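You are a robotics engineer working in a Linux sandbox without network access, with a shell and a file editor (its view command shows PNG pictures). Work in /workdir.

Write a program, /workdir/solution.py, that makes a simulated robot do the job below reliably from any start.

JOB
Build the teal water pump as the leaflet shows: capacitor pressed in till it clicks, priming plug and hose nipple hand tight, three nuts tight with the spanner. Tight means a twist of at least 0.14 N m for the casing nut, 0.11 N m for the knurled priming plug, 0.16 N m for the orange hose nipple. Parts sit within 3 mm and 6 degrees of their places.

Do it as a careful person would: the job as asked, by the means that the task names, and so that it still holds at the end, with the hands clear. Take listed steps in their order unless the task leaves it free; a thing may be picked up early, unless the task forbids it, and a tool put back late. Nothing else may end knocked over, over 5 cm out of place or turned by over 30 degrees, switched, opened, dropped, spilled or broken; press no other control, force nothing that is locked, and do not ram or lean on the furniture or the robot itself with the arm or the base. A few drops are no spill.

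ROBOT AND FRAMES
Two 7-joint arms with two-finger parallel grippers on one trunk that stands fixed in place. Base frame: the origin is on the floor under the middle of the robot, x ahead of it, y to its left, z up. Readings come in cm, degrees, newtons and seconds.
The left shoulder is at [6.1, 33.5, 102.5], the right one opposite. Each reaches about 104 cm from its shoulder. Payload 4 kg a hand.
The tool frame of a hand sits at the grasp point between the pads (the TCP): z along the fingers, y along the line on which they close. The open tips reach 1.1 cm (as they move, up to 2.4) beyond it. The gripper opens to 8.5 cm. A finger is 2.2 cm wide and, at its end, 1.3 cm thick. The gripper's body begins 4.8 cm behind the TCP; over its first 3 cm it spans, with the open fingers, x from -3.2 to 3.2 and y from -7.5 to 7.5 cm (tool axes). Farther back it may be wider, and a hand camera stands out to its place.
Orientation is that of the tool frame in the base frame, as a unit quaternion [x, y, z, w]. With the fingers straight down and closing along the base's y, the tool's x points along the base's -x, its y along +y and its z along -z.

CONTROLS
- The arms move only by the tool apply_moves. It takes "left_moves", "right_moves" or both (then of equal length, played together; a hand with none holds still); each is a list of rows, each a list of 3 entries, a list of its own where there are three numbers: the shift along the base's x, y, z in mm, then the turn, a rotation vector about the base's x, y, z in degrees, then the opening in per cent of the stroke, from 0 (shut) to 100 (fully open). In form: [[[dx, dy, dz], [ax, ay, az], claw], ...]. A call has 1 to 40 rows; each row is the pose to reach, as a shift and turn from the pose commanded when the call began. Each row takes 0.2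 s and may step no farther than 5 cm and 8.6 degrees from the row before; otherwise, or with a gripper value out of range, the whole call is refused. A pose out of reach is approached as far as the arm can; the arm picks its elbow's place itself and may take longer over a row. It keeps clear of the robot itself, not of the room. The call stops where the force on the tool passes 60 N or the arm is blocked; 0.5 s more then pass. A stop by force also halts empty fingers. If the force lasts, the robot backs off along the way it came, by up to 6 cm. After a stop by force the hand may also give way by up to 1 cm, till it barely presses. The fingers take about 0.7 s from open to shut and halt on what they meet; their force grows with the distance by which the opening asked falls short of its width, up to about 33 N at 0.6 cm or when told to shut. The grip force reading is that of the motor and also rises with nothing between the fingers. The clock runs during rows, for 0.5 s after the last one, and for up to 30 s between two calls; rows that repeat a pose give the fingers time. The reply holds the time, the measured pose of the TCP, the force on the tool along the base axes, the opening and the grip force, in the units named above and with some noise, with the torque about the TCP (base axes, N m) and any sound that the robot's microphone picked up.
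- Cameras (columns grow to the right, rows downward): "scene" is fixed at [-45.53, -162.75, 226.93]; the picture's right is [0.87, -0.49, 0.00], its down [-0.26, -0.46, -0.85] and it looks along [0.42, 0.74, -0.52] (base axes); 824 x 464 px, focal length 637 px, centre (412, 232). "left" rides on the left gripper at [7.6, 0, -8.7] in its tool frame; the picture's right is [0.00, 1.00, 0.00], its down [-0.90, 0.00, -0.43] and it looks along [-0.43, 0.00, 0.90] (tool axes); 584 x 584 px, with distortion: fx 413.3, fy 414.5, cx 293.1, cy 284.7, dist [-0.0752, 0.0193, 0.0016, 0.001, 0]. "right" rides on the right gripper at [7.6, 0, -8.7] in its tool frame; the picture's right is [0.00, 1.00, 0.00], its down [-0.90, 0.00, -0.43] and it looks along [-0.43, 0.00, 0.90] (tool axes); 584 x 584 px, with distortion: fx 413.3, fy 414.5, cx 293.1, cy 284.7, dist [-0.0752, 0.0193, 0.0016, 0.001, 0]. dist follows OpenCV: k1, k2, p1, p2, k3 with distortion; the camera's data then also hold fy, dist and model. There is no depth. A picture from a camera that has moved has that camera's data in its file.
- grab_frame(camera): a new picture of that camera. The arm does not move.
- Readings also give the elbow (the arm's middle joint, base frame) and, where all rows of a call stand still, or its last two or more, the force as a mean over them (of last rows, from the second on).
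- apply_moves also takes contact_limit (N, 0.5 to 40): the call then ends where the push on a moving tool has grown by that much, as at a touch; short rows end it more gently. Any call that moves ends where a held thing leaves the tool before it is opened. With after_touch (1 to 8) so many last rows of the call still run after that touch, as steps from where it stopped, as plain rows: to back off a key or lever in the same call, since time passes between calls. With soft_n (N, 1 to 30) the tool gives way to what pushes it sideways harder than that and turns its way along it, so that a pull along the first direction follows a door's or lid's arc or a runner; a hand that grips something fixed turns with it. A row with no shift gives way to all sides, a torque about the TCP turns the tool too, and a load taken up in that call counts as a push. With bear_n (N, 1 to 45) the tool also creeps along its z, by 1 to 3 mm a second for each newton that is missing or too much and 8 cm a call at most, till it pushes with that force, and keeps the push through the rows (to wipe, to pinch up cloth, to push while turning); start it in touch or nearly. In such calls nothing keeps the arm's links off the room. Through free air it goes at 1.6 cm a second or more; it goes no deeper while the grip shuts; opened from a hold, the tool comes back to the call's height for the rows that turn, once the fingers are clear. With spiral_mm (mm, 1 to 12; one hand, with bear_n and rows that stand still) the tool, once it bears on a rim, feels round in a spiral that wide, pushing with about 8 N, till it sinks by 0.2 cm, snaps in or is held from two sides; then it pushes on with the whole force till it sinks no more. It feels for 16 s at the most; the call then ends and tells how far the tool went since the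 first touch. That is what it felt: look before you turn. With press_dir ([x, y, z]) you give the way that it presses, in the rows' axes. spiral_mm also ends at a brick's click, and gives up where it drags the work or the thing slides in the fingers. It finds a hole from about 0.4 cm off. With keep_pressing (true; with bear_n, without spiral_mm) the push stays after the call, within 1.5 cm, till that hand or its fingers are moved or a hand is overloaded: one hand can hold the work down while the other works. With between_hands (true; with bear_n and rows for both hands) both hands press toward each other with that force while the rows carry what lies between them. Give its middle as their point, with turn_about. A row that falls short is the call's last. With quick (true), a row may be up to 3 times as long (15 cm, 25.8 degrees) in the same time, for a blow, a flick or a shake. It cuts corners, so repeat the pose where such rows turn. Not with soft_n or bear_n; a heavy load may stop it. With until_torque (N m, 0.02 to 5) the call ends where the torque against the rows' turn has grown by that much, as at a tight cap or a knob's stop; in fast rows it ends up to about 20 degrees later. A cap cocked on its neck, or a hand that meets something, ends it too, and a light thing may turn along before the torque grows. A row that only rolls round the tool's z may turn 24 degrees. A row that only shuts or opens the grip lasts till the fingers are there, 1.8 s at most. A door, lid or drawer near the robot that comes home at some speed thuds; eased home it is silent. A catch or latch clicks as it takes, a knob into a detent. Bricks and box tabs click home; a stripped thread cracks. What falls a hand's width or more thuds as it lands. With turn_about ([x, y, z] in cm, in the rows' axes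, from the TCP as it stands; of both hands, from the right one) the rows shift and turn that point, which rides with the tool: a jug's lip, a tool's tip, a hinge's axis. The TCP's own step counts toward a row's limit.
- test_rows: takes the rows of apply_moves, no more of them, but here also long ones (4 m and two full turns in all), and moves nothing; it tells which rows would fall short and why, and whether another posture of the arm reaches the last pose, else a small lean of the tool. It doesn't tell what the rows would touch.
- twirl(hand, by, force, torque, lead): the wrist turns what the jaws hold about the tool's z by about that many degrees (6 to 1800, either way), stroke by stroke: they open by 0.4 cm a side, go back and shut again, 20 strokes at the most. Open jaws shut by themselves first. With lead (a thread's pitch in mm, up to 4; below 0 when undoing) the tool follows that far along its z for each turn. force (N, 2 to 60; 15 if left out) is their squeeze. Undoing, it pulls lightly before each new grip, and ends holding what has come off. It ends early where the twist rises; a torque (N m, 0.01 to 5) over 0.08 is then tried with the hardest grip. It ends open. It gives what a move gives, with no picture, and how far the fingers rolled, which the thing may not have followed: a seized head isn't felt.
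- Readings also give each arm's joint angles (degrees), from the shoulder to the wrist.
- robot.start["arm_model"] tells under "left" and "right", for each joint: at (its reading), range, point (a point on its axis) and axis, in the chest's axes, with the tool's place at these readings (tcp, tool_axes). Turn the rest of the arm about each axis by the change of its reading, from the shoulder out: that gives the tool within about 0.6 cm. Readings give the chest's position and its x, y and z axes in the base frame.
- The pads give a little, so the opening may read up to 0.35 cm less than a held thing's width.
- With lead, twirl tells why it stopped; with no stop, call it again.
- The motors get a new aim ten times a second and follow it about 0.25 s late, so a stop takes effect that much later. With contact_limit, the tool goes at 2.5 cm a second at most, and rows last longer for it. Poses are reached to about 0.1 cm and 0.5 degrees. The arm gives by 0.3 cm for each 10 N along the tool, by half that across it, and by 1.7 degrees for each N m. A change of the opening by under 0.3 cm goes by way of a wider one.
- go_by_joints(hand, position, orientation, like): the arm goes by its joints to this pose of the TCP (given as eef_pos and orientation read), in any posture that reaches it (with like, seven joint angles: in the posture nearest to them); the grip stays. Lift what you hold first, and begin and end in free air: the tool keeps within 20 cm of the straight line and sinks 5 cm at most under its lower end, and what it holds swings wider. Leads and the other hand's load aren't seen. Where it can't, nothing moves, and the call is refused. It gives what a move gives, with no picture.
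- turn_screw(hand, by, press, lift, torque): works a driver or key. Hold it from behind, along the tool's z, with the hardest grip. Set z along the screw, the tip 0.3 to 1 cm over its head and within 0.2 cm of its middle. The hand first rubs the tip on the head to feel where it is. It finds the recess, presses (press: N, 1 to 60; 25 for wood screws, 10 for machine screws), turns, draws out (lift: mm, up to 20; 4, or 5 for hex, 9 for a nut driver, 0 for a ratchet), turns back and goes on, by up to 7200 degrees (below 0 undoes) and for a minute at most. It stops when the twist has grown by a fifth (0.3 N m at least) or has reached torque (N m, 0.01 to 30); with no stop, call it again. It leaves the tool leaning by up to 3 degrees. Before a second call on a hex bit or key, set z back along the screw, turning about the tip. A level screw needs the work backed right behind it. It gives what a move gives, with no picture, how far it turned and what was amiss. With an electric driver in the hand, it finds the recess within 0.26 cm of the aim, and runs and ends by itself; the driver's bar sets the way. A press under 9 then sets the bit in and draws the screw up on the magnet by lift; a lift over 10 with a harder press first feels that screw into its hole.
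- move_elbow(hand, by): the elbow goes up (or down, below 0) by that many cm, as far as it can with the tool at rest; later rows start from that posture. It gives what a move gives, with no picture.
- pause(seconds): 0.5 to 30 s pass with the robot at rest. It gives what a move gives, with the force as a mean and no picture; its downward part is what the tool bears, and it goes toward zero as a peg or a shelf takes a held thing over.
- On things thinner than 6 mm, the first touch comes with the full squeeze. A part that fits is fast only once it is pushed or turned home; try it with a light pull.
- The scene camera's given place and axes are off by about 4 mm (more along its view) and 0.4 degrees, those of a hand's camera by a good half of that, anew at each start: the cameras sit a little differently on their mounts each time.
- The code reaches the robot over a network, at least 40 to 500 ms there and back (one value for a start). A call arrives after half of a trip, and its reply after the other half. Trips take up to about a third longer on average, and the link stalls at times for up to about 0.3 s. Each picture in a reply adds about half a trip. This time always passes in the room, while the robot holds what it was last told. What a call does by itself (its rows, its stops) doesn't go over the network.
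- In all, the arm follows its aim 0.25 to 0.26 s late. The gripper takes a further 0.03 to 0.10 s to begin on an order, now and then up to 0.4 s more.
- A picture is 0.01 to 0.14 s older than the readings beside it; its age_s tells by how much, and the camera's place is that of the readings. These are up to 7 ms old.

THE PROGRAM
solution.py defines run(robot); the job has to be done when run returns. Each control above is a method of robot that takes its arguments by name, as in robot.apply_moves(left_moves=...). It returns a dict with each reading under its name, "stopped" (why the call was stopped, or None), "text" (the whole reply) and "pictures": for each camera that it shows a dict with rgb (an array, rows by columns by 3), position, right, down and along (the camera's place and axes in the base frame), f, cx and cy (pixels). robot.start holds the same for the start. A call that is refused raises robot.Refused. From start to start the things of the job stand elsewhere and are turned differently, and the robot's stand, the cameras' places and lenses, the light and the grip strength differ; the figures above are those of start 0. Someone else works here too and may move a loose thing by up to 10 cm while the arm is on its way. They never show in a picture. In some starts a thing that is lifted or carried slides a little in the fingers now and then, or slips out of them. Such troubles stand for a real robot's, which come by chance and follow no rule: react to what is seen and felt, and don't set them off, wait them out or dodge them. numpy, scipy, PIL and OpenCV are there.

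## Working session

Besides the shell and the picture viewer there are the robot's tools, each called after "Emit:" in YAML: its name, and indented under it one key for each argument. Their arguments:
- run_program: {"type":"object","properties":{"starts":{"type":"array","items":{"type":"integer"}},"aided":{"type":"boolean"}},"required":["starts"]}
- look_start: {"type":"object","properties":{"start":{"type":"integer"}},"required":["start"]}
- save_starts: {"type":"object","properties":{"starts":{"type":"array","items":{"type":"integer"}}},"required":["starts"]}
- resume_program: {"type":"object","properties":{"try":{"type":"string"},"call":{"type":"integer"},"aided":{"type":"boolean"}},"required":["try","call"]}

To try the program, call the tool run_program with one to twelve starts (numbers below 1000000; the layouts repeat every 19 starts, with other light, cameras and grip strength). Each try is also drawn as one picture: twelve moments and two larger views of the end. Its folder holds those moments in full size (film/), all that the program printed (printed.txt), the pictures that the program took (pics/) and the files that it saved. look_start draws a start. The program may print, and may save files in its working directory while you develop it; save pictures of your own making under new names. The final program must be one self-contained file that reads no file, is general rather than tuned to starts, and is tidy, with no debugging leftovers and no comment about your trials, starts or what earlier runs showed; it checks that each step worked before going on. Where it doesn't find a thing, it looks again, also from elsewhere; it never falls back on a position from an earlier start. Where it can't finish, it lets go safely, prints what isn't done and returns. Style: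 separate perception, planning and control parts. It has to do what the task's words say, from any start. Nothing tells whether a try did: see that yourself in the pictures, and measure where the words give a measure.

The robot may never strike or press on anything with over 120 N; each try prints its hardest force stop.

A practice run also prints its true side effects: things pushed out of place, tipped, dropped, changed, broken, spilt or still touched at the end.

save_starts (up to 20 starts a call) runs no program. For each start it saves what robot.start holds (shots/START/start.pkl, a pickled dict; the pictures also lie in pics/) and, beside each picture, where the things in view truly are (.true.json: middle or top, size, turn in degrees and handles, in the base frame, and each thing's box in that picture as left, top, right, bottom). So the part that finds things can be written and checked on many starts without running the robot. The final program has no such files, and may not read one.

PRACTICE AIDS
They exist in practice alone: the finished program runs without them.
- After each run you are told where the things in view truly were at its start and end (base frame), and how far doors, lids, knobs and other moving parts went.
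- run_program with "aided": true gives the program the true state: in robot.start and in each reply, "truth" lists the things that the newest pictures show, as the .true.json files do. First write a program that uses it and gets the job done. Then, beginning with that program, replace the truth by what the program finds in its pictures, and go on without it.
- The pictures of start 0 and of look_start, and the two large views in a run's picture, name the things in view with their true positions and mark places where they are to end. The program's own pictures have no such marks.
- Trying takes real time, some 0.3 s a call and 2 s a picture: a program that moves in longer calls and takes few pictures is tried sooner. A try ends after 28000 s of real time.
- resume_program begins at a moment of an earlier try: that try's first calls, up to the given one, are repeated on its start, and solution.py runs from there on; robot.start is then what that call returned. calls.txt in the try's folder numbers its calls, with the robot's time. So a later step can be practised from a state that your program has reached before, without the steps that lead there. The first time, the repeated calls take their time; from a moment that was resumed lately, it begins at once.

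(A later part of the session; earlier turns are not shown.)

Emit:
run_program:
  starts: [1,3,4,6,7,13,2,5,9,10,12,15]
  aided: true

```text
start 1: the program ran to its end; ended at 2804 s after 1144 calls; force stops 0; side effects: none; picture: runs/029_start1/film.png
truly, at the start (base frame, cm): teal pump housing middle [76.6, 29.7, 81.4], turned -90.0 degrees; pump rotor middle [72.4, 55.5, 82.3], turned -82.0 degrees; pump bearing middle [56.2, 42.8, 75.5], turned -87.0 degrees; end shield middle [71.0, 43.2, 75.3], turned -92.0 degrees; red gasket middle [55.8, 52.0, 76.1], turned -87.0 degrees; shaft seal middle [56.5, 36.8, 75.7], turned -87.0 degrees; brass impeller middle [56.8, 29.8, 75.7], turned -87.0 degrees; teal pump casing middle [83.2, 14.4, 77.1], turned -94.0 degrees; pump capacitor middle [71.5, 3.0, 78.7], turned -89.0 degrees; casing nut middle [62.6, 19.6, 75.5], turned -93.0 degrees; casing nut middle [62.4, 15.1, 75.5], turned -93.0 degrees; casing nut middle [62.1, 10.6, 75.5], turned -93.0 degrees; knurled priming plug middle [71.2, 16.7, 76.1], turned -89.0 degrees; orange hose nipple middle [71.3, 10.3, 77.2], turned -89.0 degrees; pump parts board middle [56.2, 42.0, 75.0], turned -87.0 degrees; left rim clip middle [56.8, -63.0, 74.8], turned to 110.0 degrees (shut 0.0, open 110.0)
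truly, at the end (base frame, cm): teal pump housing middle [69.5, 37.8, 81.4], turned -152.0 degrees; pump rotor middle [70.1, 36.6, 83.7], turned -145.0 degrees; end shield middle [70.6, 35.7, 86.1], turned -152.0 degrees; brass impeller middle [70.1, 36.6, 89.5], turned -151.0 degrees; teal pump casing middle [70.0, 35.3, 89.7], turned -152.0 degrees; pump capacitor middle [66.6, 43.3, 81.3], turned -147.0 degrees; casing nut middle [64.6, 36.8, 87.9], turned -119.0 degrees; casing nut middle [72.8, 31.6, 87.9], turned 141.0 degrees; casing nut middle [73.2, 41.3, 87.9], turned -52.0 degrees; knurled priming plug middle [67.2, 31.8, 91.9], turned -87.0 degrees; orange hose nipple middle [70.2, 36.5, 94.2], turned -86.0 degrees; pump parts board middle [56.2, 42.0, 75.0], turned -87.0 degrees; nut holder middle [62.4, 15.1, 74.7], turned -93.0 degrees; spanner middle [52.8, 8.2, 75.8], turned -81.0 degrees; spanner rest middle [53.1, 8.3, 74.8], turned -80.0 degrees; fittings holder middle [71.3, 9.5, 74.9], turned -89.0 degrees
truly, parts that move: left rim clip turns from 0 (shut) to 110 (open) degrees: 110 at the start, 110 to 110 on the way, 110 at the end
fitting the shaft seal: it was not where it had been
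running down nut 1: the pump was not where it had been
tightening the nuts: the ring doesn't go on
The pump is built.
rss 422 real 4245 calls 1144 t 2803.7 cpu 133

start 3: the program ran to its end; ended at 2644 s after 1457 calls; force stops 0; side effects: none; picture: runs/029_start3/film.png
truly, at the start (base frame, cm): teal pump housing middle [77.5, 31.2, 81.4], turned -91.0 degrees; pump rotor middle [73.8, 56.0, 82.3], turned -83.0 degrees; pump bearing middle [57.4, 41.5, 75.5], turned -93.0 degrees; end shield middle [71.8, 44.7, 75.3], turned -90.0 degrees; red gasket middle [57.9, 50.7, 76.1], turned -93.0 degrees; shaft seal middle [57.1, 35.5, 75.7], turned -93.0 degrees; brass impeller middle [56.7, 28.6, 75.7], turned -93.0 degrees; teal pump casing middle [81.0, 8.3, 77.1], turned -77.0 degrees; pump capacitor middle [69.0, 2.6, 78.7], turned -86.0 degrees; casing nut middle [60.8, 13.8, 75.5], turned -90.0 degrees; casing nut middle [60.8, 9.3, 75.5], turned -90.0 degrees; casing nut middle [60.8, 4.8, 75.5], turned -90.0 degrees; knurled priming plug middle [68.1, 16.2, 76.1], turned -86.0 degrees; orange hose nipple middle [68.5, 9.8, 77.2], turned -86.0 degrees; pump parts board middle [57.4, 40.7, 75.0], turned -93.0 degrees; spanner middle [52.4, 12.4, 75.8], turned -95.0 degrees
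truly, at the end (base frame, cm): teal pump housing middle [70.1, 37.0, 81.4], turned 178.0 degrees; pump rotor middle [70.0, 35.6, 83.7], turned -176.0 degrees; brass impeller middle [70.0, 35.6, 89.5], turned 179.0 degrees; teal pump casing middle [69.2, 34.5, 89.7], turned 178.0 degrees; pump capacitor middle [70.3, 43.2, 81.3], turned -178.0 degrees; casing nut middle [75.0, 38.2, 87.9], turned -89.0 degrees; casing nut middle [65.3, 38.5, 87.9], turned -139.0 degrees; casing nut middle [69.8, 30.0, 87.9], turned 111.0 degrees; knurled priming plug middle [65.1, 32.9, 91.9], turned -108.0 degrees; orange hose nipple middle [70.0, 35.5, 94.2], turned -107.0 degrees; pump parts board middle [57.4, 40.7, 75.0], turned -93.0 degrees; spanner middle [52.5, 12.5, 75.8], turned -96.0 degrees; spanner rest middle [52.4, 12.4, 74.8], turned -95.0 degrees; nut holder middle [60.8, 9.3, 74.7], turned -90.0 degrees; fittings holder middle [68.5, 9.0, 74.9], turned -86.0 degrees; black test lead middle [62.4, -29.2, 74.2]
running down nut 1: a move was cut short
running down nut 1: a move was cut short
tightening the nuts: the ring doesn't go on
tightening the nuts: the ring doesn't go on
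tightening the nuts: the ring doesn't go on
The pump is built.
rss 426 real 4258 calls 1457 t 2644.1 cpu 141

start 4: the program ran to its end; ended at 2105 s after 1136 calls; force stops 0; side effects: none; picture: runs/029_start4/film.png
truly, at the start (base frame, cm): teal pump housing middle [81.0, 30.3, 81.4], turned -84.0 degrees; pump rotor middle [70.9, 56.6, 82.3], turned -71.0 degrees; pump bearing middle [58.6, 40.6, 75.5], turned -88.0 degrees; end shield middle [71.8, 44.7, 75.3], turned -90.0 degrees; red gasket middle [58.4, 49.8, 76.1], turned -88.0 degrees; shaft seal middle [58.8, 34.6, 75.7], turned -88.0 degrees; brass impeller middle [59.0, 27.6, 75.7], turned -88.0 degrees; teal pump casing middle [80.7, 7.4, 77.1], turned -77.0 degrees; pump capacitor middle [67.2, 7.0, 78.7], turned -93.0 degrees; casing nut middle [61.5, 17.2, 75.5], turned -90.0 degrees; knurled priming plug middle [67.8, 20.7, 76.1], turned -93.0 degrees; orange hose nipple middle [67.5, 14.3, 77.2], turned -93.0 degrees; pump parts board middle [58.6, 39.8, 75.0], turned -88.0 degrees; left rim clip middle [56.8, -63.0, 74.8], turned to 110.0 degrees (shut 0.0, open 110.0); rotor rest middle [70.9, 56.6, 75.3], turned -71.0 degrees; front guard middle [62.0, -72.0, 76.8], turned -90.0 degrees
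truly, at the end (base frame, cm): teal pump housing middle [68.5, 37.1, 81.4], turned -145.0 degrees; pump rotor middle [69.3, 36.0, 83.7], turned -136.0 degrees; end shield middle [69.9, 35.2, 86.1], turned -145.0 degrees; brass impeller middle [69.3, 36.0, 89.5], turned -143.0 degrees; teal pump casing middle [69.3, 34.6, 89.7], turned -145.0 degrees; pump capacitor middle [65.0, 42.2, 81.3], turned -148.0 degrees; casing nut middle [63.8, 35.4, 88.0], turned 159.0 degrees; casing nut middle [72.6, 31.4, 87.9], turned 150.0 degrees; casing nut middle [71.7, 41.0, 87.9], turned 35.0 degrees; knurled priming plug middle [67.8, 20.7, 76.1], turned -93.0 degrees; orange hose nipple middle [67.5, 14.3, 77.2], turned -93.0 degrees; pump parts board middle [58.6, 39.8, 75.0], turned -88.0 degrees; nut holder middle [61.5, 12.7, 74.7], turned -90.0 degrees; spanner middle [55.8, 8.9, 75.8], turned -95.0 degrees; spanner rest middle [55.5, 8.9, 74.8], turned -95.0 degrees; fittings holder middle [67.5, 13.5, 74.9], turned -93.0 degrees
truly, parts that move: left rim clip turns from 0 (shut) to 110 (open) degrees: 110 at the start, 110 to 110 on the way, 110 at the end
fitting the end shield: it slipped out of the fingers
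tightening the nuts: the ring doesn't go on
tightening the nuts: the ring doesn't go on
tightening the nuts: the pump was not where it had been
tightening the nuts: the pump was not where it had been
tightening the nuts: the pump was not where it had been
tightening the nuts: the pump was not where it had been
tightening the nuts: the pump was not where it had been
tightening the nuts: the pump was not where it had been
tightening the nuts: the pump was not where it had been
Stopped (tightening the nuts). Not done: tightening the nuts; putting the spanner back; screwing in the priming plug; screwing in the hose nipple
rss 420 real 3524 calls 1136 t 2104.9 cpu 134

start 6: the program ran to its end; ended at 2214 s after 1154 calls; force stops 0; side effects: none; picture: runs/029_start6/film.png
truly, at the start (base frame, cm): teal pump housing middle [74.5, 31.2, 81.4], turned -88.0 degrees; pump rotor middle [83.6, 49.0, 82.3], turned -63.0 degrees; pump bearing middle [57.4, 44.7, 75.5], turned -89.0 degrees; end shield middle [71.8, 44.7, 75.3], turned -90.0 degrees; red gasket middle [57.1, 53.9, 76.1], turned -89.0 degrees; shaft seal middle [57.5, 38.7, 75.7], turned -89.0 degrees; brass impeller middle [57.7, 31.7, 75.7], turned -89.0 degrees; teal pump casing middle [80.7, 9.4, 77.1], turned -87.0 degrees; pump capacitor middle [68.9, 2.3, 78.7], turned -93.0 degrees; casing nut middle [62.4, 23.0, 75.5], turned -95.0 degrees; casing nut middle [62.0, 18.5, 75.5], turned -95.0 degrees; casing nut middle [61.6, 14.0, 75.5], turned -95.0 degrees; knurled priming plug middle [69.7, 15.9, 76.1], turned -93.0 degrees; orange hose nipple middle [69.3, 9.5, 77.2], turned -93.0 degrees; pump parts board middle [57.4, 43.9, 75.0], turned -89.0 degrees; left rim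 clip middle [56.8, -63.0, 74.8], turned to 110.0 degrees (shut 0.0, open 110.0)
truly, at the end (base frame, cm): teal pump housing middle [69.9, 37.2, 81.4], turned -156.0 degrees; pump rotor middle [70.5, 35.9, 83.7], turned -148.0 degrees; end shield middle [70.9, 35.0, 86.1], turned -156.0 degrees; brass impeller middle [70.5, 35.9, 89.5], turned -154.0 degrees; teal pump casing middle [70.4, 34.6, 89.7], turned -156.0 degrees; pump capacitor middle [67.4, 42.8, 81.3], turned -165.0 degrees; casing nut middle [65.0, 36.5, 87.9], turned -111.0 degrees; casing nut middle [73.8, 40.4, 87.9], turned -21.0 degrees; casing nut middle [72.8, 30.8, 87.9], turned 98.0 degrees; knurled priming plug middle [69.7, 15.9, 76.1], turned -93.0 degrees; orange hose nipple middle [69.3, 9.5, 77.2], turned -93.0 degrees; spanner middle [53.6, 17.2, 75.8], turned -93.0 degrees; spanner rest middle [53.7, 17.2, 74.8], turned -92.0 degrees; nut holder middle [62.0, 18.5, 74.7], turned -95.0 degrees; pump parts board middle [57.4, 43.9, 75.0], turned -89.0 degrees; fittings holder middle [69.3, 8.7, 74.9], turned -93.0 degrees
truly, parts that move: left rim clip turns from 0 (shut) to 110 (open) degrees: 110 at the start, 110 to 110 on the way, 110 at the end
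running down nut 1: it stops short of its seat
tightening the nuts: the pump was not where it had been
tightening the nuts: the stud doesn't show through the ring
tightening the nuts: the pump was not where it had been
tightening the nuts: the pump was not where it had been
tightening the nuts: the pump was not where it had been
tightening the nuts: the pump was not where it had been
tightening the nuts: the pump was not where it had been
tightening the nuts: the pump was not where it had been
tightening the nuts: the pump was not where it had been
Stopped (tightening the nuts). Not done: tightening the nuts; putting the spanner back; screwing in the priming plug; screwing in the hose nipple
rss 415 real 3882 calls 1154 t 2213.4 cpu 126

start 7: the program ran to its end; ended at 2162 s after 1001 calls; force stops 0; side effects: none; picture: runs/029_start7/film.png
truly, at the start (base frame, cm): teal pump housing middle [75.1, 30.7, 81.4], turned -94.0 degrees; pump rotor middle [84.8, 55.2, 82.3], turned -70.0 degrees; pump bearing middle [56.3, 43.4, 75.5], turned -88.0 degrees; end shield middle [70.5, 45.4, 75.3], turned -87.0 degrees; red gasket middle [56.0, 52.6, 76.1], turned -88.0 degrees; shaft seal middle [56.4, 37.4, 75.7], turned -88.0 degrees; brass impeller middle [56.6, 30.4, 75.7], turned -88.0 degrees; teal pump casing middle [81.2, 14.6, 77.1], turned -107.0 degrees; pump capacitor middle [69.4, 5.3, 78.7], turned -81.0 degrees; casing nut middle [60.7, 17.1, 75.5], turned -86.0 degrees; casing nut middle [61.1, 12.6, 75.5], turned -86.0 degrees; casing nut middle [61.4, 8.1, 75.5], turned -86.0 degrees; knurled priming plug middle [67.2, 18.8, 76.1], turned -81.0 degrees; orange hose nipple middle [68.3, 12.5, 77.2], turned -81.0 degrees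; spanner middle [54.1, 11.3, 75.8], turned -81.0 degrees; spanner rest middle [54.1, 11.3, 74.8], turned -81.0 degrees
truly, at the end (base frame, cm): teal pump housing middle [69.7, 37.3, 81.4], turned -154.0 degrees; pump rotor middle [70.3, 36.0, 83.7], turned -147.0 degrees; shaft seal middle [55.1, 44.6, 75.7], turned -92.0 degrees; brass impeller middle [70.3, 36.0, 89.5], turned -147.0 degrees; teal pump casing middle [70.1, 34.8, 89.7], turned -155.0 degrees; pump capacitor middle [67.1, 42.8, 81.3], turned -145.0 degrees; casing nut middle [64.8, 36.4, 87.9], turned -119.0 degrees; casing nut middle [72.8, 31.0, 87.9], turned 180.0 degrees; casing nut middle [73.5, 40.6, 87.9], turned -64.0 degrees; knurled priming plug middle [67.1, 31.4, 91.9], turned -78.0 degrees; orange hose nipple middle [70.3, 36.0, 94.2], turned -77.0 degrees; pump parts board middle [56.3, 42.6, 75.0], turned -88.0 degrees; spanner middle [54.1, 11.3, 75.8], turned -81.0 degrees; spanner rest middle [54.1, 11.3, 74.8], turned -81.0 degrees; nut holder middle [61.1, 12.6, 74.7], turned -86.0 degrees; fittings holder middle [68.3, 11.7, 74.9], turned -80.0 degrees
fitting the shaft seal: it was not where it had been
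running down nut 2: a move was cut short
The pump is built.
rss 428 real 2861 calls 1001 t 2162.3 cpu 114

start 13: the program ran to its end; ended at 2745 s after 1143 calls; force stops 0; side effects: none; picture: runs/029_start13/film.png
truly, at the start (base frame, cm): teal pump housing middle [75.6, 30.5, 81.4], turned -88.0 degrees; pump rotor middle [83.2, 49.0, 82.3], turned -80.0 degrees; pump bearing middle [58.7, 41.2, 75.5], turned -91.0 degrees; end shield middle [71.8, 44.7, 75.3], turned -90.0 degrees; red gasket middle [58.8, 50.4, 76.1], turned -91.0 degrees; shaft seal middle [58.6, 35.2, 75.7], turned -91.0 degrees; brass impeller middle [58.5, 28.2, 75.7], turned -91.0 degrees; teal pump casing middle [82.1, 15.0, 77.1], turned -83.0 degrees; pump capacitor middle [71.4, 6.1, 78.7], turned -78.0 degrees; casing nut middle [61.0, 14.2, 75.5], turned -88.0 degrees; casing nut middle [61.2, 9.7, 75.5], turned -88.0 degrees; casing nut middle [61.3, 5.2, 75.5], turned -88.0 degrees; knurled priming plug middle [68.7, 19.5, 76.1], turned -78.0 degrees; orange hose nipple middle [70.0, 13.3, 77.2], turned -78.0 degrees; pump parts board middle [58.7, 40.4, 75.0], turned -91.0 degrees; spanner middle [55.0, 5.6, 75.8], turned -96.0 degrees
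truly, at the end (base frame, cm): teal pump housing middle [69.9, 36.2, 81.4], turned -154.0 degrees; pump rotor middle [70.6, 34.9, 83.7], turned -146.0 degrees; brass impeller middle [70.5, 34.9, 89.5], turned -152.0 degrees; teal pump casing middle [70.4, 33.6, 89.7], turned -154.0 degrees; pump capacitor middle [67.2, 41.7, 81.3], turned -142.0 degrees; casing nut middle [73.0, 29.9, 87.9], turned 162.0 degrees; casing nut middle [73.7, 39.5, 87.9], turned -63.0 degrees; casing nut middle [65.0, 35.3, 87.9], turned -121.0 degrees; knurled priming plug middle [67.4, 30.3, 91.9], turned -76.0 degrees; orange hose nipple middle [70.6, 34.9, 94.2], turned -75.0 degrees; pump parts board middle [58.7, 40.3, 75.0], turned -91.0 degrees; nut holder middle [61.2, 9.7, 74.7], turned -88.0 degrees; spanner middle [55.0, 5.7, 75.8], turned -97.0 degrees; spanner rest middle [55.0, 5.6, 74.8], turned -96.0 degrees; fittings holder middle [70.2, 12.4, 74.9], turned -78.0 degrees; black test lead middle [62.4, -29.2, 74.2]
running down nut 1: the pump was not where it had been
running down nut 1: the pump was not where it had been
running down nut 3: the fingers met something beside it
running down nut 3: the fingers met something beside it
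running down nut 3: the pump was not where it had been
tightening the nuts: the pump was not where it had been
tightening the nuts: the ring doesn't go on
tightening the nuts: the pump was not where it had been
tightening the nuts: the pump was not where it had been
tightening the nuts: the pump was not where it had been
tightening the nuts: the pump was not where it had been
The pump is built.
rss 422 real 3508 calls 1143 t 2745.2 cpu 126

start 2: the program ran to its end; ended at 2354 s after 1016 calls; force stops 0; side effects: none; picture: runs/029_start2/film.png
truly, at the start (base frame, cm): teal pump housing middle [75.3, 30.2, 81.4], turned -87.0 degrees; pump rotor middle [84.1, 44.6, 82.3], turned -123.0 degrees; pump bearing middle [57.0, 45.9, 75.5], turned -89.0 degrees; end shield middle [70.7, 44.9, 75.3], turned -95.0 degrees; red gasket middle [56.9, 55.1, 76.1], turned -89.0 degrees; shaft seal middle [57.1, 39.9, 75.7], turned -89.0 degrees; brass impeller middle [57.2, 32.9, 75.7], turned -89.0 degrees; teal pump casing middle [80.8, 11.6, 77.1], turned -70.0 degrees; pump capacitor middle [67.7, 3.4, 78.7], turned -90.0 degrees; casing nut middle [61.5, 15.4, 75.5], turned -90.0 degrees; casing nut middle [61.5, 10.9, 75.5], turned -90.0 degrees; knurled priming plug middle [67.8, 17.1, 76.1], turned -90.0 degrees; orange hose nipple middle [67.8, 10.7, 77.2], turned -90.0 degrees; left rim clip middle [56.8, -63.0, 74.8], turned to 110.0 degrees (shut 0.0, open 110.0); pump parts board middle [57.0, 45.1, 75.0], turned -89.0 degrees; front guard middle [62.0, -72.0, 76.8], turned -90.0 degrees
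truly, at the end (base frame, cm): teal pump housing middle [75.3, 30.2, 81.4], turned -87.0 degrees; pump rotor middle [75.9, 50.0, 76.1], turned -124.0 degrees; pump bearing middle [57.0, 46.0, 75.5], turned -89.0 degrees; end shield middle [70.7, 45.0, 75.3], turned -94.0 degrees; red gasket middle [66.4, 40.3, 75.5], turned -87.0 degrees; brass impeller middle [57.2, 33.0, 75.7], turned -89.0 degrees; teal pump casing middle [80.8, 11.6, 77.1], turned -70.0 degrees; pump capacitor middle [64.1, 23.0, 76.9], turned -105.0 degrees; casing nut middle [61.5, 15.4, 75.5], turned -90.0 degrees; knurled priming plug middle [52.6, 26.3, 75.1], turned -158.0 degrees; orange hose nipple middle [58.4, 24.7, 75.5], turned -76.0 degrees; pump parts board middle [57.0, 45.2, 75.0], turned -89.0 degrees; spanner middle [54.8, 13.6, 75.8], turned -75.0 degrees; spanner rest middle [54.6, 13.6, 74.8], turned -74.0 degrees; rotor rest middle [84.0, 44.5, 75.3], turned -123.0 degrees; nut holder middle [61.5, 10.9, 74.7], turned -90.0 degrees
truly, parts that move: left rim clip turns from 0 (shut) to 110 (open) degrees: 110 at the start, 110 to 110 on the way, 110 at the end
again: it found no way there; nothing moved
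again: it slipped out of the fingers
again: the fingers met something
again: a place is out of the arm's reach
again: a place is out of the arm's reach
again: a place is out of the arm's reach
again: a place is out of the arm's reach
again: a place is out of the arm's reach
again: a place is out of the arm's reach
again: the fingers met something
rss 316 real 2069 calls 1015 t 2353.8 cpu 279

start 5: the program ran to its end; ended at 1203 s after 474 calls; force stops 0; side effects: none; picture: runs/029_start5/film.png
truly, at the start (base frame, cm): teal pump housing middle [75.6, 30.1, 81.4], turned -86.0 degrees; pump rotor middle [82.8, 52.4, 82.3], turned -98.0 degrees; pump bearing middle [58.5, 42.2, 75.5], turned -90.0 degrees; end shield middle [71.8, 44.7, 75.3], turned -90.0 degrees; red gasket middle [58.5, 51.4, 76.1], turned -90.0 degrees; shaft seal middle [58.5, 36.2, 75.7], turned -90.0 degrees; brass impeller middle [58.5, 29.2, 75.7], turned -90.0 degrees; teal pump casing middle [82.4, 14.0, 77.1], turned -81.0 degrees; pump capacitor middle [69.3, 4.0, 78.7], turned -83.0 degrees; casing nut middle [60.2, 10.2, 75.5], turned -85.0 degrees; casing nut middle [60.6, 5.7, 75.5], turned -85.0 degrees; knurled priming plug middle [67.7, 17.6, 76.1], turned -83.0 degrees; orange hose nipple middle [68.5, 11.2, 77.2], turned -83.0 degrees; pump parts board middle [58.5, 41.4, 75.0], turned -90.0 degrees; spanner middle [52.3, 15.2, 75.8], turned -99.0 degrees; spanner rest middle [52.3, 15.2, 74.8], turned -99.0 degrees
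truly, at the end (base frame, cm): teal pump housing middle [75.6, 30.1, 81.4], turned -86.0 degrees; pump rotor middle [56.4, 19.2, 76.4], turned -72.0 degrees; pump bearing middle [61.2, 39.7, 75.5], turned -90.0 degrees; end shield middle [71.8, 44.7, 75.3], turned -90.0 degrees; red gasket middle [58.5, 51.4, 76.1], turned -90.0 degrees; shaft seal middle [58.5, 36.2, 75.7], turned -90.0 degrees; brass impeller middle [54.9, 1.7, 74.7], turned -82.0 degrees; teal pump casing middle [82.7, 14.1, 77.1], turned -79.0 degrees; pump capacitor middle [69.3, 3.7, 78.7], turned -66.0 degrees; casing nut middle [59.6, 14.1, 75.5], turned -81.0 degrees; knurled priming plug middle [67.7, 17.6, 76.1], turned -83.0 degrees; orange hose nipple middle [73.6, 17.5, 76.3], turned 113.0 degrees; pump parts board middle [58.5, 41.4, 75.0], turned -90.0 degrees; spanner middle [51.9, 15.0, 75.8], turned -96.0 degrees; spanner rest middle [52.2, 15.2, 74.8], turned -97.0 degrees; rotor rest middle [82.7, 52.3, 75.3], turned -98.0 degrees
first: the fingers met something
rss 433 real 1171 calls 474 t 1202.1 cpu 129

start 9: the program ran to its end; ended at 1558 s after 626 calls; force stops 0; side effects: none; picture: runs/029_start9/film.png
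truly, at the start (base frame, cm): teal pump housing middle [73.0, 30.4, 81.4], turned -87.0 degrees; pump rotor middle [83.0, 51.7, 82.3], turned -93.0 degrees; pump bearing middle [55.6, 42.2, 75.5], turned -94.0 degrees; end shield middle [71.8, 44.7, 75.3], turned -90.0 degrees; red gasket middle [56.2, 51.4, 76.1], turned -94.0 degrees; shaft seal middle [55.3, 36.2, 75.7], turned -94.0 degrees; brass impeller middle [54.9, 29.2, 75.7], turned -94.0 degrees; teal pump casing middle [80.3, 13.1, 77.1], turned -101.0 degrees; pump capacitor middle [68.8, 6.0, 78.7], turned -83.0 degrees; knurled priming plug middle [67.2, 19.6, 76.1], turned -83.0 degrees; orange hose nipple middle [67.9, 13.3, 77.2], turned -83.0 degrees; pump parts board middle [55.6, 41.4, 75.0], turned -94.0 degrees; left rim clip middle [56.8, -63.0, 74.8], turned to 110.0 degrees (shut 0.0, open 110.0); front guard middle [62.0, -72.0, 76.8], turned -90.0 degrees; black test lead middle [62.4, -29.2, 74.2]; rotor rest middle [83.0, 51.7, 75.3], turned -93.0 degrees
truly, at the end (base frame, cm): teal pump housing middle [73.0, 30.5, 81.4], turned -87.0 degrees; pump rotor middle [56.5, 19.8, 76.1], turned 89.0 degrees; pump bearing middle [55.6, 42.3, 75.5], turned -93.0 degrees; end shield middle [71.7, 44.6, 75.3], turned -90.0 degrees; red gasket middle [55.0, 51.5, 76.1], turned -96.0 degrees; shaft seal middle [55.3, 36.3, 75.7], turned -93.0 degrees; brass impeller middle [55.1, 29.3, 75.7], turned -91.0 degrees; teal pump casing middle [80.3, 13.1, 77.1], turned -101.0 degrees; pump capacitor middle [65.8, 25.1, 75.5], turned -76.0 degrees; casing nut middle [61.4, 15.8, 75.5], turned -88.0 degrees; casing nut middle [71.2, 24.9, 74.3], turned -56.0 degrees; knurled priming plug middle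 [67.2, 19.6, 76.1], turned -83.0 degrees; orange hose nipple middle [68.0, 13.3, 77.2], turned -83.0 degrees; pump parts board middle [55.6, 41.5, 75.0], turned -93.0 degrees; nut holder middle [61.5, 11.2, 74.7], turned -88.0 degrees; spanner middle [53.9, 9.1, 75.8], turned -103.0 degrees
truly, parts that move: left rim clip turns from 0 (shut) to 110 (open) degrees: 110 at the start, 110 to 110 on the way, 110 at the end
again: the hand met something on its way
again: the hand met something on its way
again: the hand met something on its way
again: the hand met something on its way
again: the hand met something on its way
again: the hand met something on its way
first: it was not where it had been
again: the fingers met something
again: the fingers met something
again: it was not where it had been
again: the elbow would swing out too far
again: the fingers met something
again: the fingers met something
again: the fingers met something
again: the fingers met something
again: the fingers met something
again: the fingers met something
rss 428 real 1443 calls 625 t 1557.5 cpu 161

start 10: the program ran to its end; ended at 2218 s after 1007 calls; force stops 0; side effects: none; picture: runs/029_start10/film.png
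truly, at the start (base frame, cm): teal pump housing middle [76.6, 29.7, 81.4], turned -90.0 degrees; pump rotor middle [84.5, 49.6, 82.3], turned -118.0 degrees; pump bearing middle [56.9, 42.2, 75.5], turned -98.0 degrees; end shield middle [71.8, 44.7, 75.3], turned -90.0 degrees; red gasket middle [58.2, 51.3, 76.1], turned -98.0 degrees; shaft seal middle [56.1, 36.3, 75.7], turned -98.0 degrees; brass impeller middle [55.1, 29.3, 75.7], turned -98.0 degrees; teal pump casing middle [80.9, 13.5, 77.1], turned -96.0 degrees; pump capacitor middle [68.0, 5.2, 78.7], turned -88.0 degrees; casing nut middle [61.5, 17.2, 75.5], turned -90.0 degrees; casing nut middle [61.5, 12.7, 75.5], turned -90.0 degrees; casing nut middle [61.5, 8.2, 75.5], turned -90.0 degrees; knurled priming plug middle [67.5, 18.9, 76.1], turned -88.0 degrees; orange hose nipple middle [67.7, 12.5, 77.2], turned -88.0 degrees; spanner middle [54.6, 11.0, 75.8], turned -106.0 degrees; spanner rest middle [54.6, 11.0, 74.8], turned -106.0 degrees
truly, at the end (base frame, cm): teal pump housing middle [76.4, 29.7, 81.4], turned -91.0 degrees; pump rotor middle [84.1, 49.8, 82.3], turned -109.0 degrees; pump bearing middle [56.8, 42.2, 75.5], turned -98.0 degrees; end shield middle [67.6, 50.4, 75.3], turned -139.0 degrees; red gasket middle [55.5, 52.4, 75.9], turned -100.0 degrees; shaft seal middle [55.9, 36.2, 75.7], turned -98.0 degrees; brass impeller middle [71.0, 36.6, 74.7], turned -132.0 degrees; teal pump casing middle [80.9, 13.5, 77.1], turned -96.0 degrees; pump capacitor middle [76.3, 22.5, 75.5], turned -97.0 degrees; casing nut middle [61.5, 17.1, 75.5], turned -90.0 degrees; knurled priming plug middle [53.9, 24.5, 75.1], turned -129.0 degrees; orange hose nipple middle [75.4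, 41.5, 76.3], turned -59.0 degrees; pump parts board middle [56.6, 41.4, 75.0], turned -97.0 degrees; spanner middle [54.6, 11.0, 75.8], turned -106.0 degrees; nut holder middle [61.5, 12.7, 74.7], turned -90.0 degrees; spanner rest middle [54.7, 11.0, 74.8], turned -105.0 degrees
again: the fingers did not close on it
again: it was not where it had been
again: the fingers did not close on it
again: it was not where it had been
again: it was not where it had been
again: it was not where it had been
again: the fingers met something
again: the fingers met something
again: the fingers met something
again: the fingers met something
again: the fingers met something
again: the fingers met something
again: the fingers met something
again: the hand met something on its way
again: the fingers met something
again: the hand met something on its way
again: it was not where it had been
again: the fingers met something
again: the hand met something on its way
rss 427 real 2017 calls 1007 t 2217.9 cpu 303

start 12: the program ran to its end; ended at 1161 s after 511 calls; force stops 0; side effects: none; picture: runs/029_start12/film.png
truly, at the start (base frame, cm): teal pump housing middle [76.1, 29.7, 81.4], turned -90.0 degrees; pump rotor middle [81.4, 55.6, 82.3], turned -92.0 degrees; pump bearing middle [57.3, 39.3, 75.5], turned -86.0 degrees; end shield middle [75.5, 44.1, 75.3], turned -91.0 degrees; red gasket middle [56.7, 48.5, 76.1], turned -86.0 degrees; shaft seal middle [57.8, 33.4, 75.7], turned -86.0 degrees; brass impeller middle [58.2, 26.4, 75.7], turned -86.0 degrees; teal pump casing middle [80.7, 12.2, 77.1], turned -66.0 degrees; pump capacitor middle [68.3, 5.3, 78.7], turned -86.0 degrees; casing nut middle [61.5, 17.2, 75.5], turned -90.0 degrees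; casing nut middle [61.5, 12.7, 75.5], turned -90.0 degrees; casing nut middle [61.5, 8.2, 75.5], turned -90.0 degrees; knurled priming plug middle [67.4, 19.0, 76.1], turned -86.0 degrees; orange hose nipple middle [67.8, 12.6, 77.2], turned -86.0 degrees; spanner middle [55.6, 8.2, 75.8], turned -84.0 degrees; pump parts board middle [57.4, 38.5, 75.0], turned -86.0 degrees
truly, at the end (base frame, cm): teal pump housing middle [76.1, 29.7, 81.4], turned -90.0 degrees; pump bearing middle [57.4, 39.4, 75.5], turned -86.0 degrees; end shield middle [75.5, 44.1, 75.3], turned -91.0 degrees; red gasket middle [53.7, 52.7, 75.2], turned -78.0 degrees; shaft seal middle [58.0, 33.4, 75.7], turned -81.0 degrees; brass impeller middle [71.7, 35.6, 75.5], turned -137.0 degrees; teal pump casing middle [80.7, 12.2, 77.1], turned -66.0 degrees; pump capacitor middle [68.0, 5.4, 78.7], turned -82.0 degrees; casing nut middle [61.5, 17.2, 75.5], turned -90.0 degrees; casing nut middle [63.0, 38.0, 74.3], turned -7.0 degrees; knurled priming plug middle [67.4, 18.9, 76.1], turned -86.0 degrees; pump parts board middle [57.4, 38.6, 75.0], turned -86.0 degrees; nut holder middle [61.5, 12.7, 74.7], turned -90.0 degrees; rotor rest middle [80.8, 55.5, 75.3], turned -92.0 degrees; spanner middle [55.6, 8.2, 75.8], turned -84.0 degrees; spanner rest middle [55.7, 8.2, 74.8], turned -84.0 degrees
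again: the hand met something on its way
again: the hand met something on its way
again: the hand met something on its way
again: the hand met something on its way
again: the hand met something on its way
again: the hand met something on its way
again: the fingers met something
again: the fingers met something
again: the fingers met something
again: the fingers met something
again: the fingers met something
again: the fingers met something
again: the fingers met something
again: the fingers met something
again: the fingers met something
again: the fingers met something
again: the fingers met something
again: the fingers met something
rss 308 real 1132 calls 510 t 1160.8 cpu 122

start 15: the program ran to its end; ended at 2976 s after 1470 calls; force stops 0; side effects: none; picture: runs/029_start15/film.png
truly, at the start (base frame, cm): teal pump housing middle [77.5, 31.1, 81.4], turned -87.0 degrees; pump rotor middle [74.0, 55.4, 82.3], turned -93.0 degrees; pump bearing middle [57.1, 46.1, 75.5], turned -91.0 degrees; end shield middle [71.8, 44.7, 75.3], turned -90.0 degrees; red gasket middle [57.3, 55.3, 76.1], turned -91.0 degrees; shaft seal middle [57.0, 40.1, 75.7], turned -91.0 degrees; brass impeller middle [56.8, 33.1, 75.7], turned -91.0 degrees; teal pump casing middle [82.2, 15.3, 77.1], turned -88.0 degrees; pump capacitor middle [68.3, 3.2, 78.7], turned -92.0 degrees; casing nut middle [61.5, 24.5, 75.5], turned -84.0 degrees; casing nut middle [62.0, 20.0, 75.5], turned -84.0 degrees; casing nut middle [62.5, 15.6, 75.5], turned -84.0 degrees; knurled priming plug middle [68.7, 16.9, 76.1], turned -92.0 degrees; orange hose nipple middle [68.5, 10.5, 77.2], turned -92.0 degrees; pump parts board middle [57.1, 45.3, 75.0], turned -91.0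 degrees; left rim clip middle [56.8, -63.0, 74.8], turned to 110.0 degrees (shut 0.0, open 110.0)
truly, at the end (base frame, cm): teal pump housing middle [77.4, 31.0, 81.4], turned -88.0 degrees; pump rotor middle [74.4, 55.4, 83.3], turned -93.0 degrees; pump bearing middle [57.3, 46.1, 75.5], turned -93.0 degrees; end shield middle [71.8, 44.7, 75.3], turned -90.0 degrees; red gasket middle [57.3, 55.3, 76.1], turned -91.0 degrees; shaft seal middle [57.0, 40.1, 75.7], turned -91.0 degrees; brass impeller middle [56.8, 33.1, 75.7], turned -91.0 degrees; teal pump casing middle [71.9, 17.9, 77.5], turned 51.0 degrees; pump capacitor middle [61.2, 9.5, 76.9], turned -105.0 degrees; casing nut middle [61.7, 24.5, 75.5], turned -84.0 degrees; casing nut middle [62.2, 20.1, 75.5], turned -83.0 degrees; casing nut middle [63.3, 15.3, 75.7], turned -69.0 degrees; orange hose nipple middle [54.9, 6.5, 75.6], turned 89.0 degrees; pump parts board middle [57.1, 45.3, 75.0], turned -91.0 degrees; spanner middle [54.1, 19.7, 75.8], turned -105.0 degrees; spanner rest middle [54.1, 19.8, 74.8], turned -105.0 degrees
truly, parts that move: left rim clip turns from 0 (shut) to 110 (open) degrees: 110 at the start, 110 to 110 on the way, 110 at the end
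again: the fingers met something
again: a place is out of the arm's reach
again: a place is out of the arm's reach
again: the hand met something on its way
again: the hose nipple is not to be found
again: a place is out of the arm's reach
again: the casing is not to be found
again: the casing is not to be found
again: the casing is not to be found
again: the casing is not to be found
again: the casing is not to be found
again: the casing is not to be found
first: it was not where it had been
first: the hand met something on its way
rss 419 real 2712 calls 1470 t 2976.2 cpu 450
```

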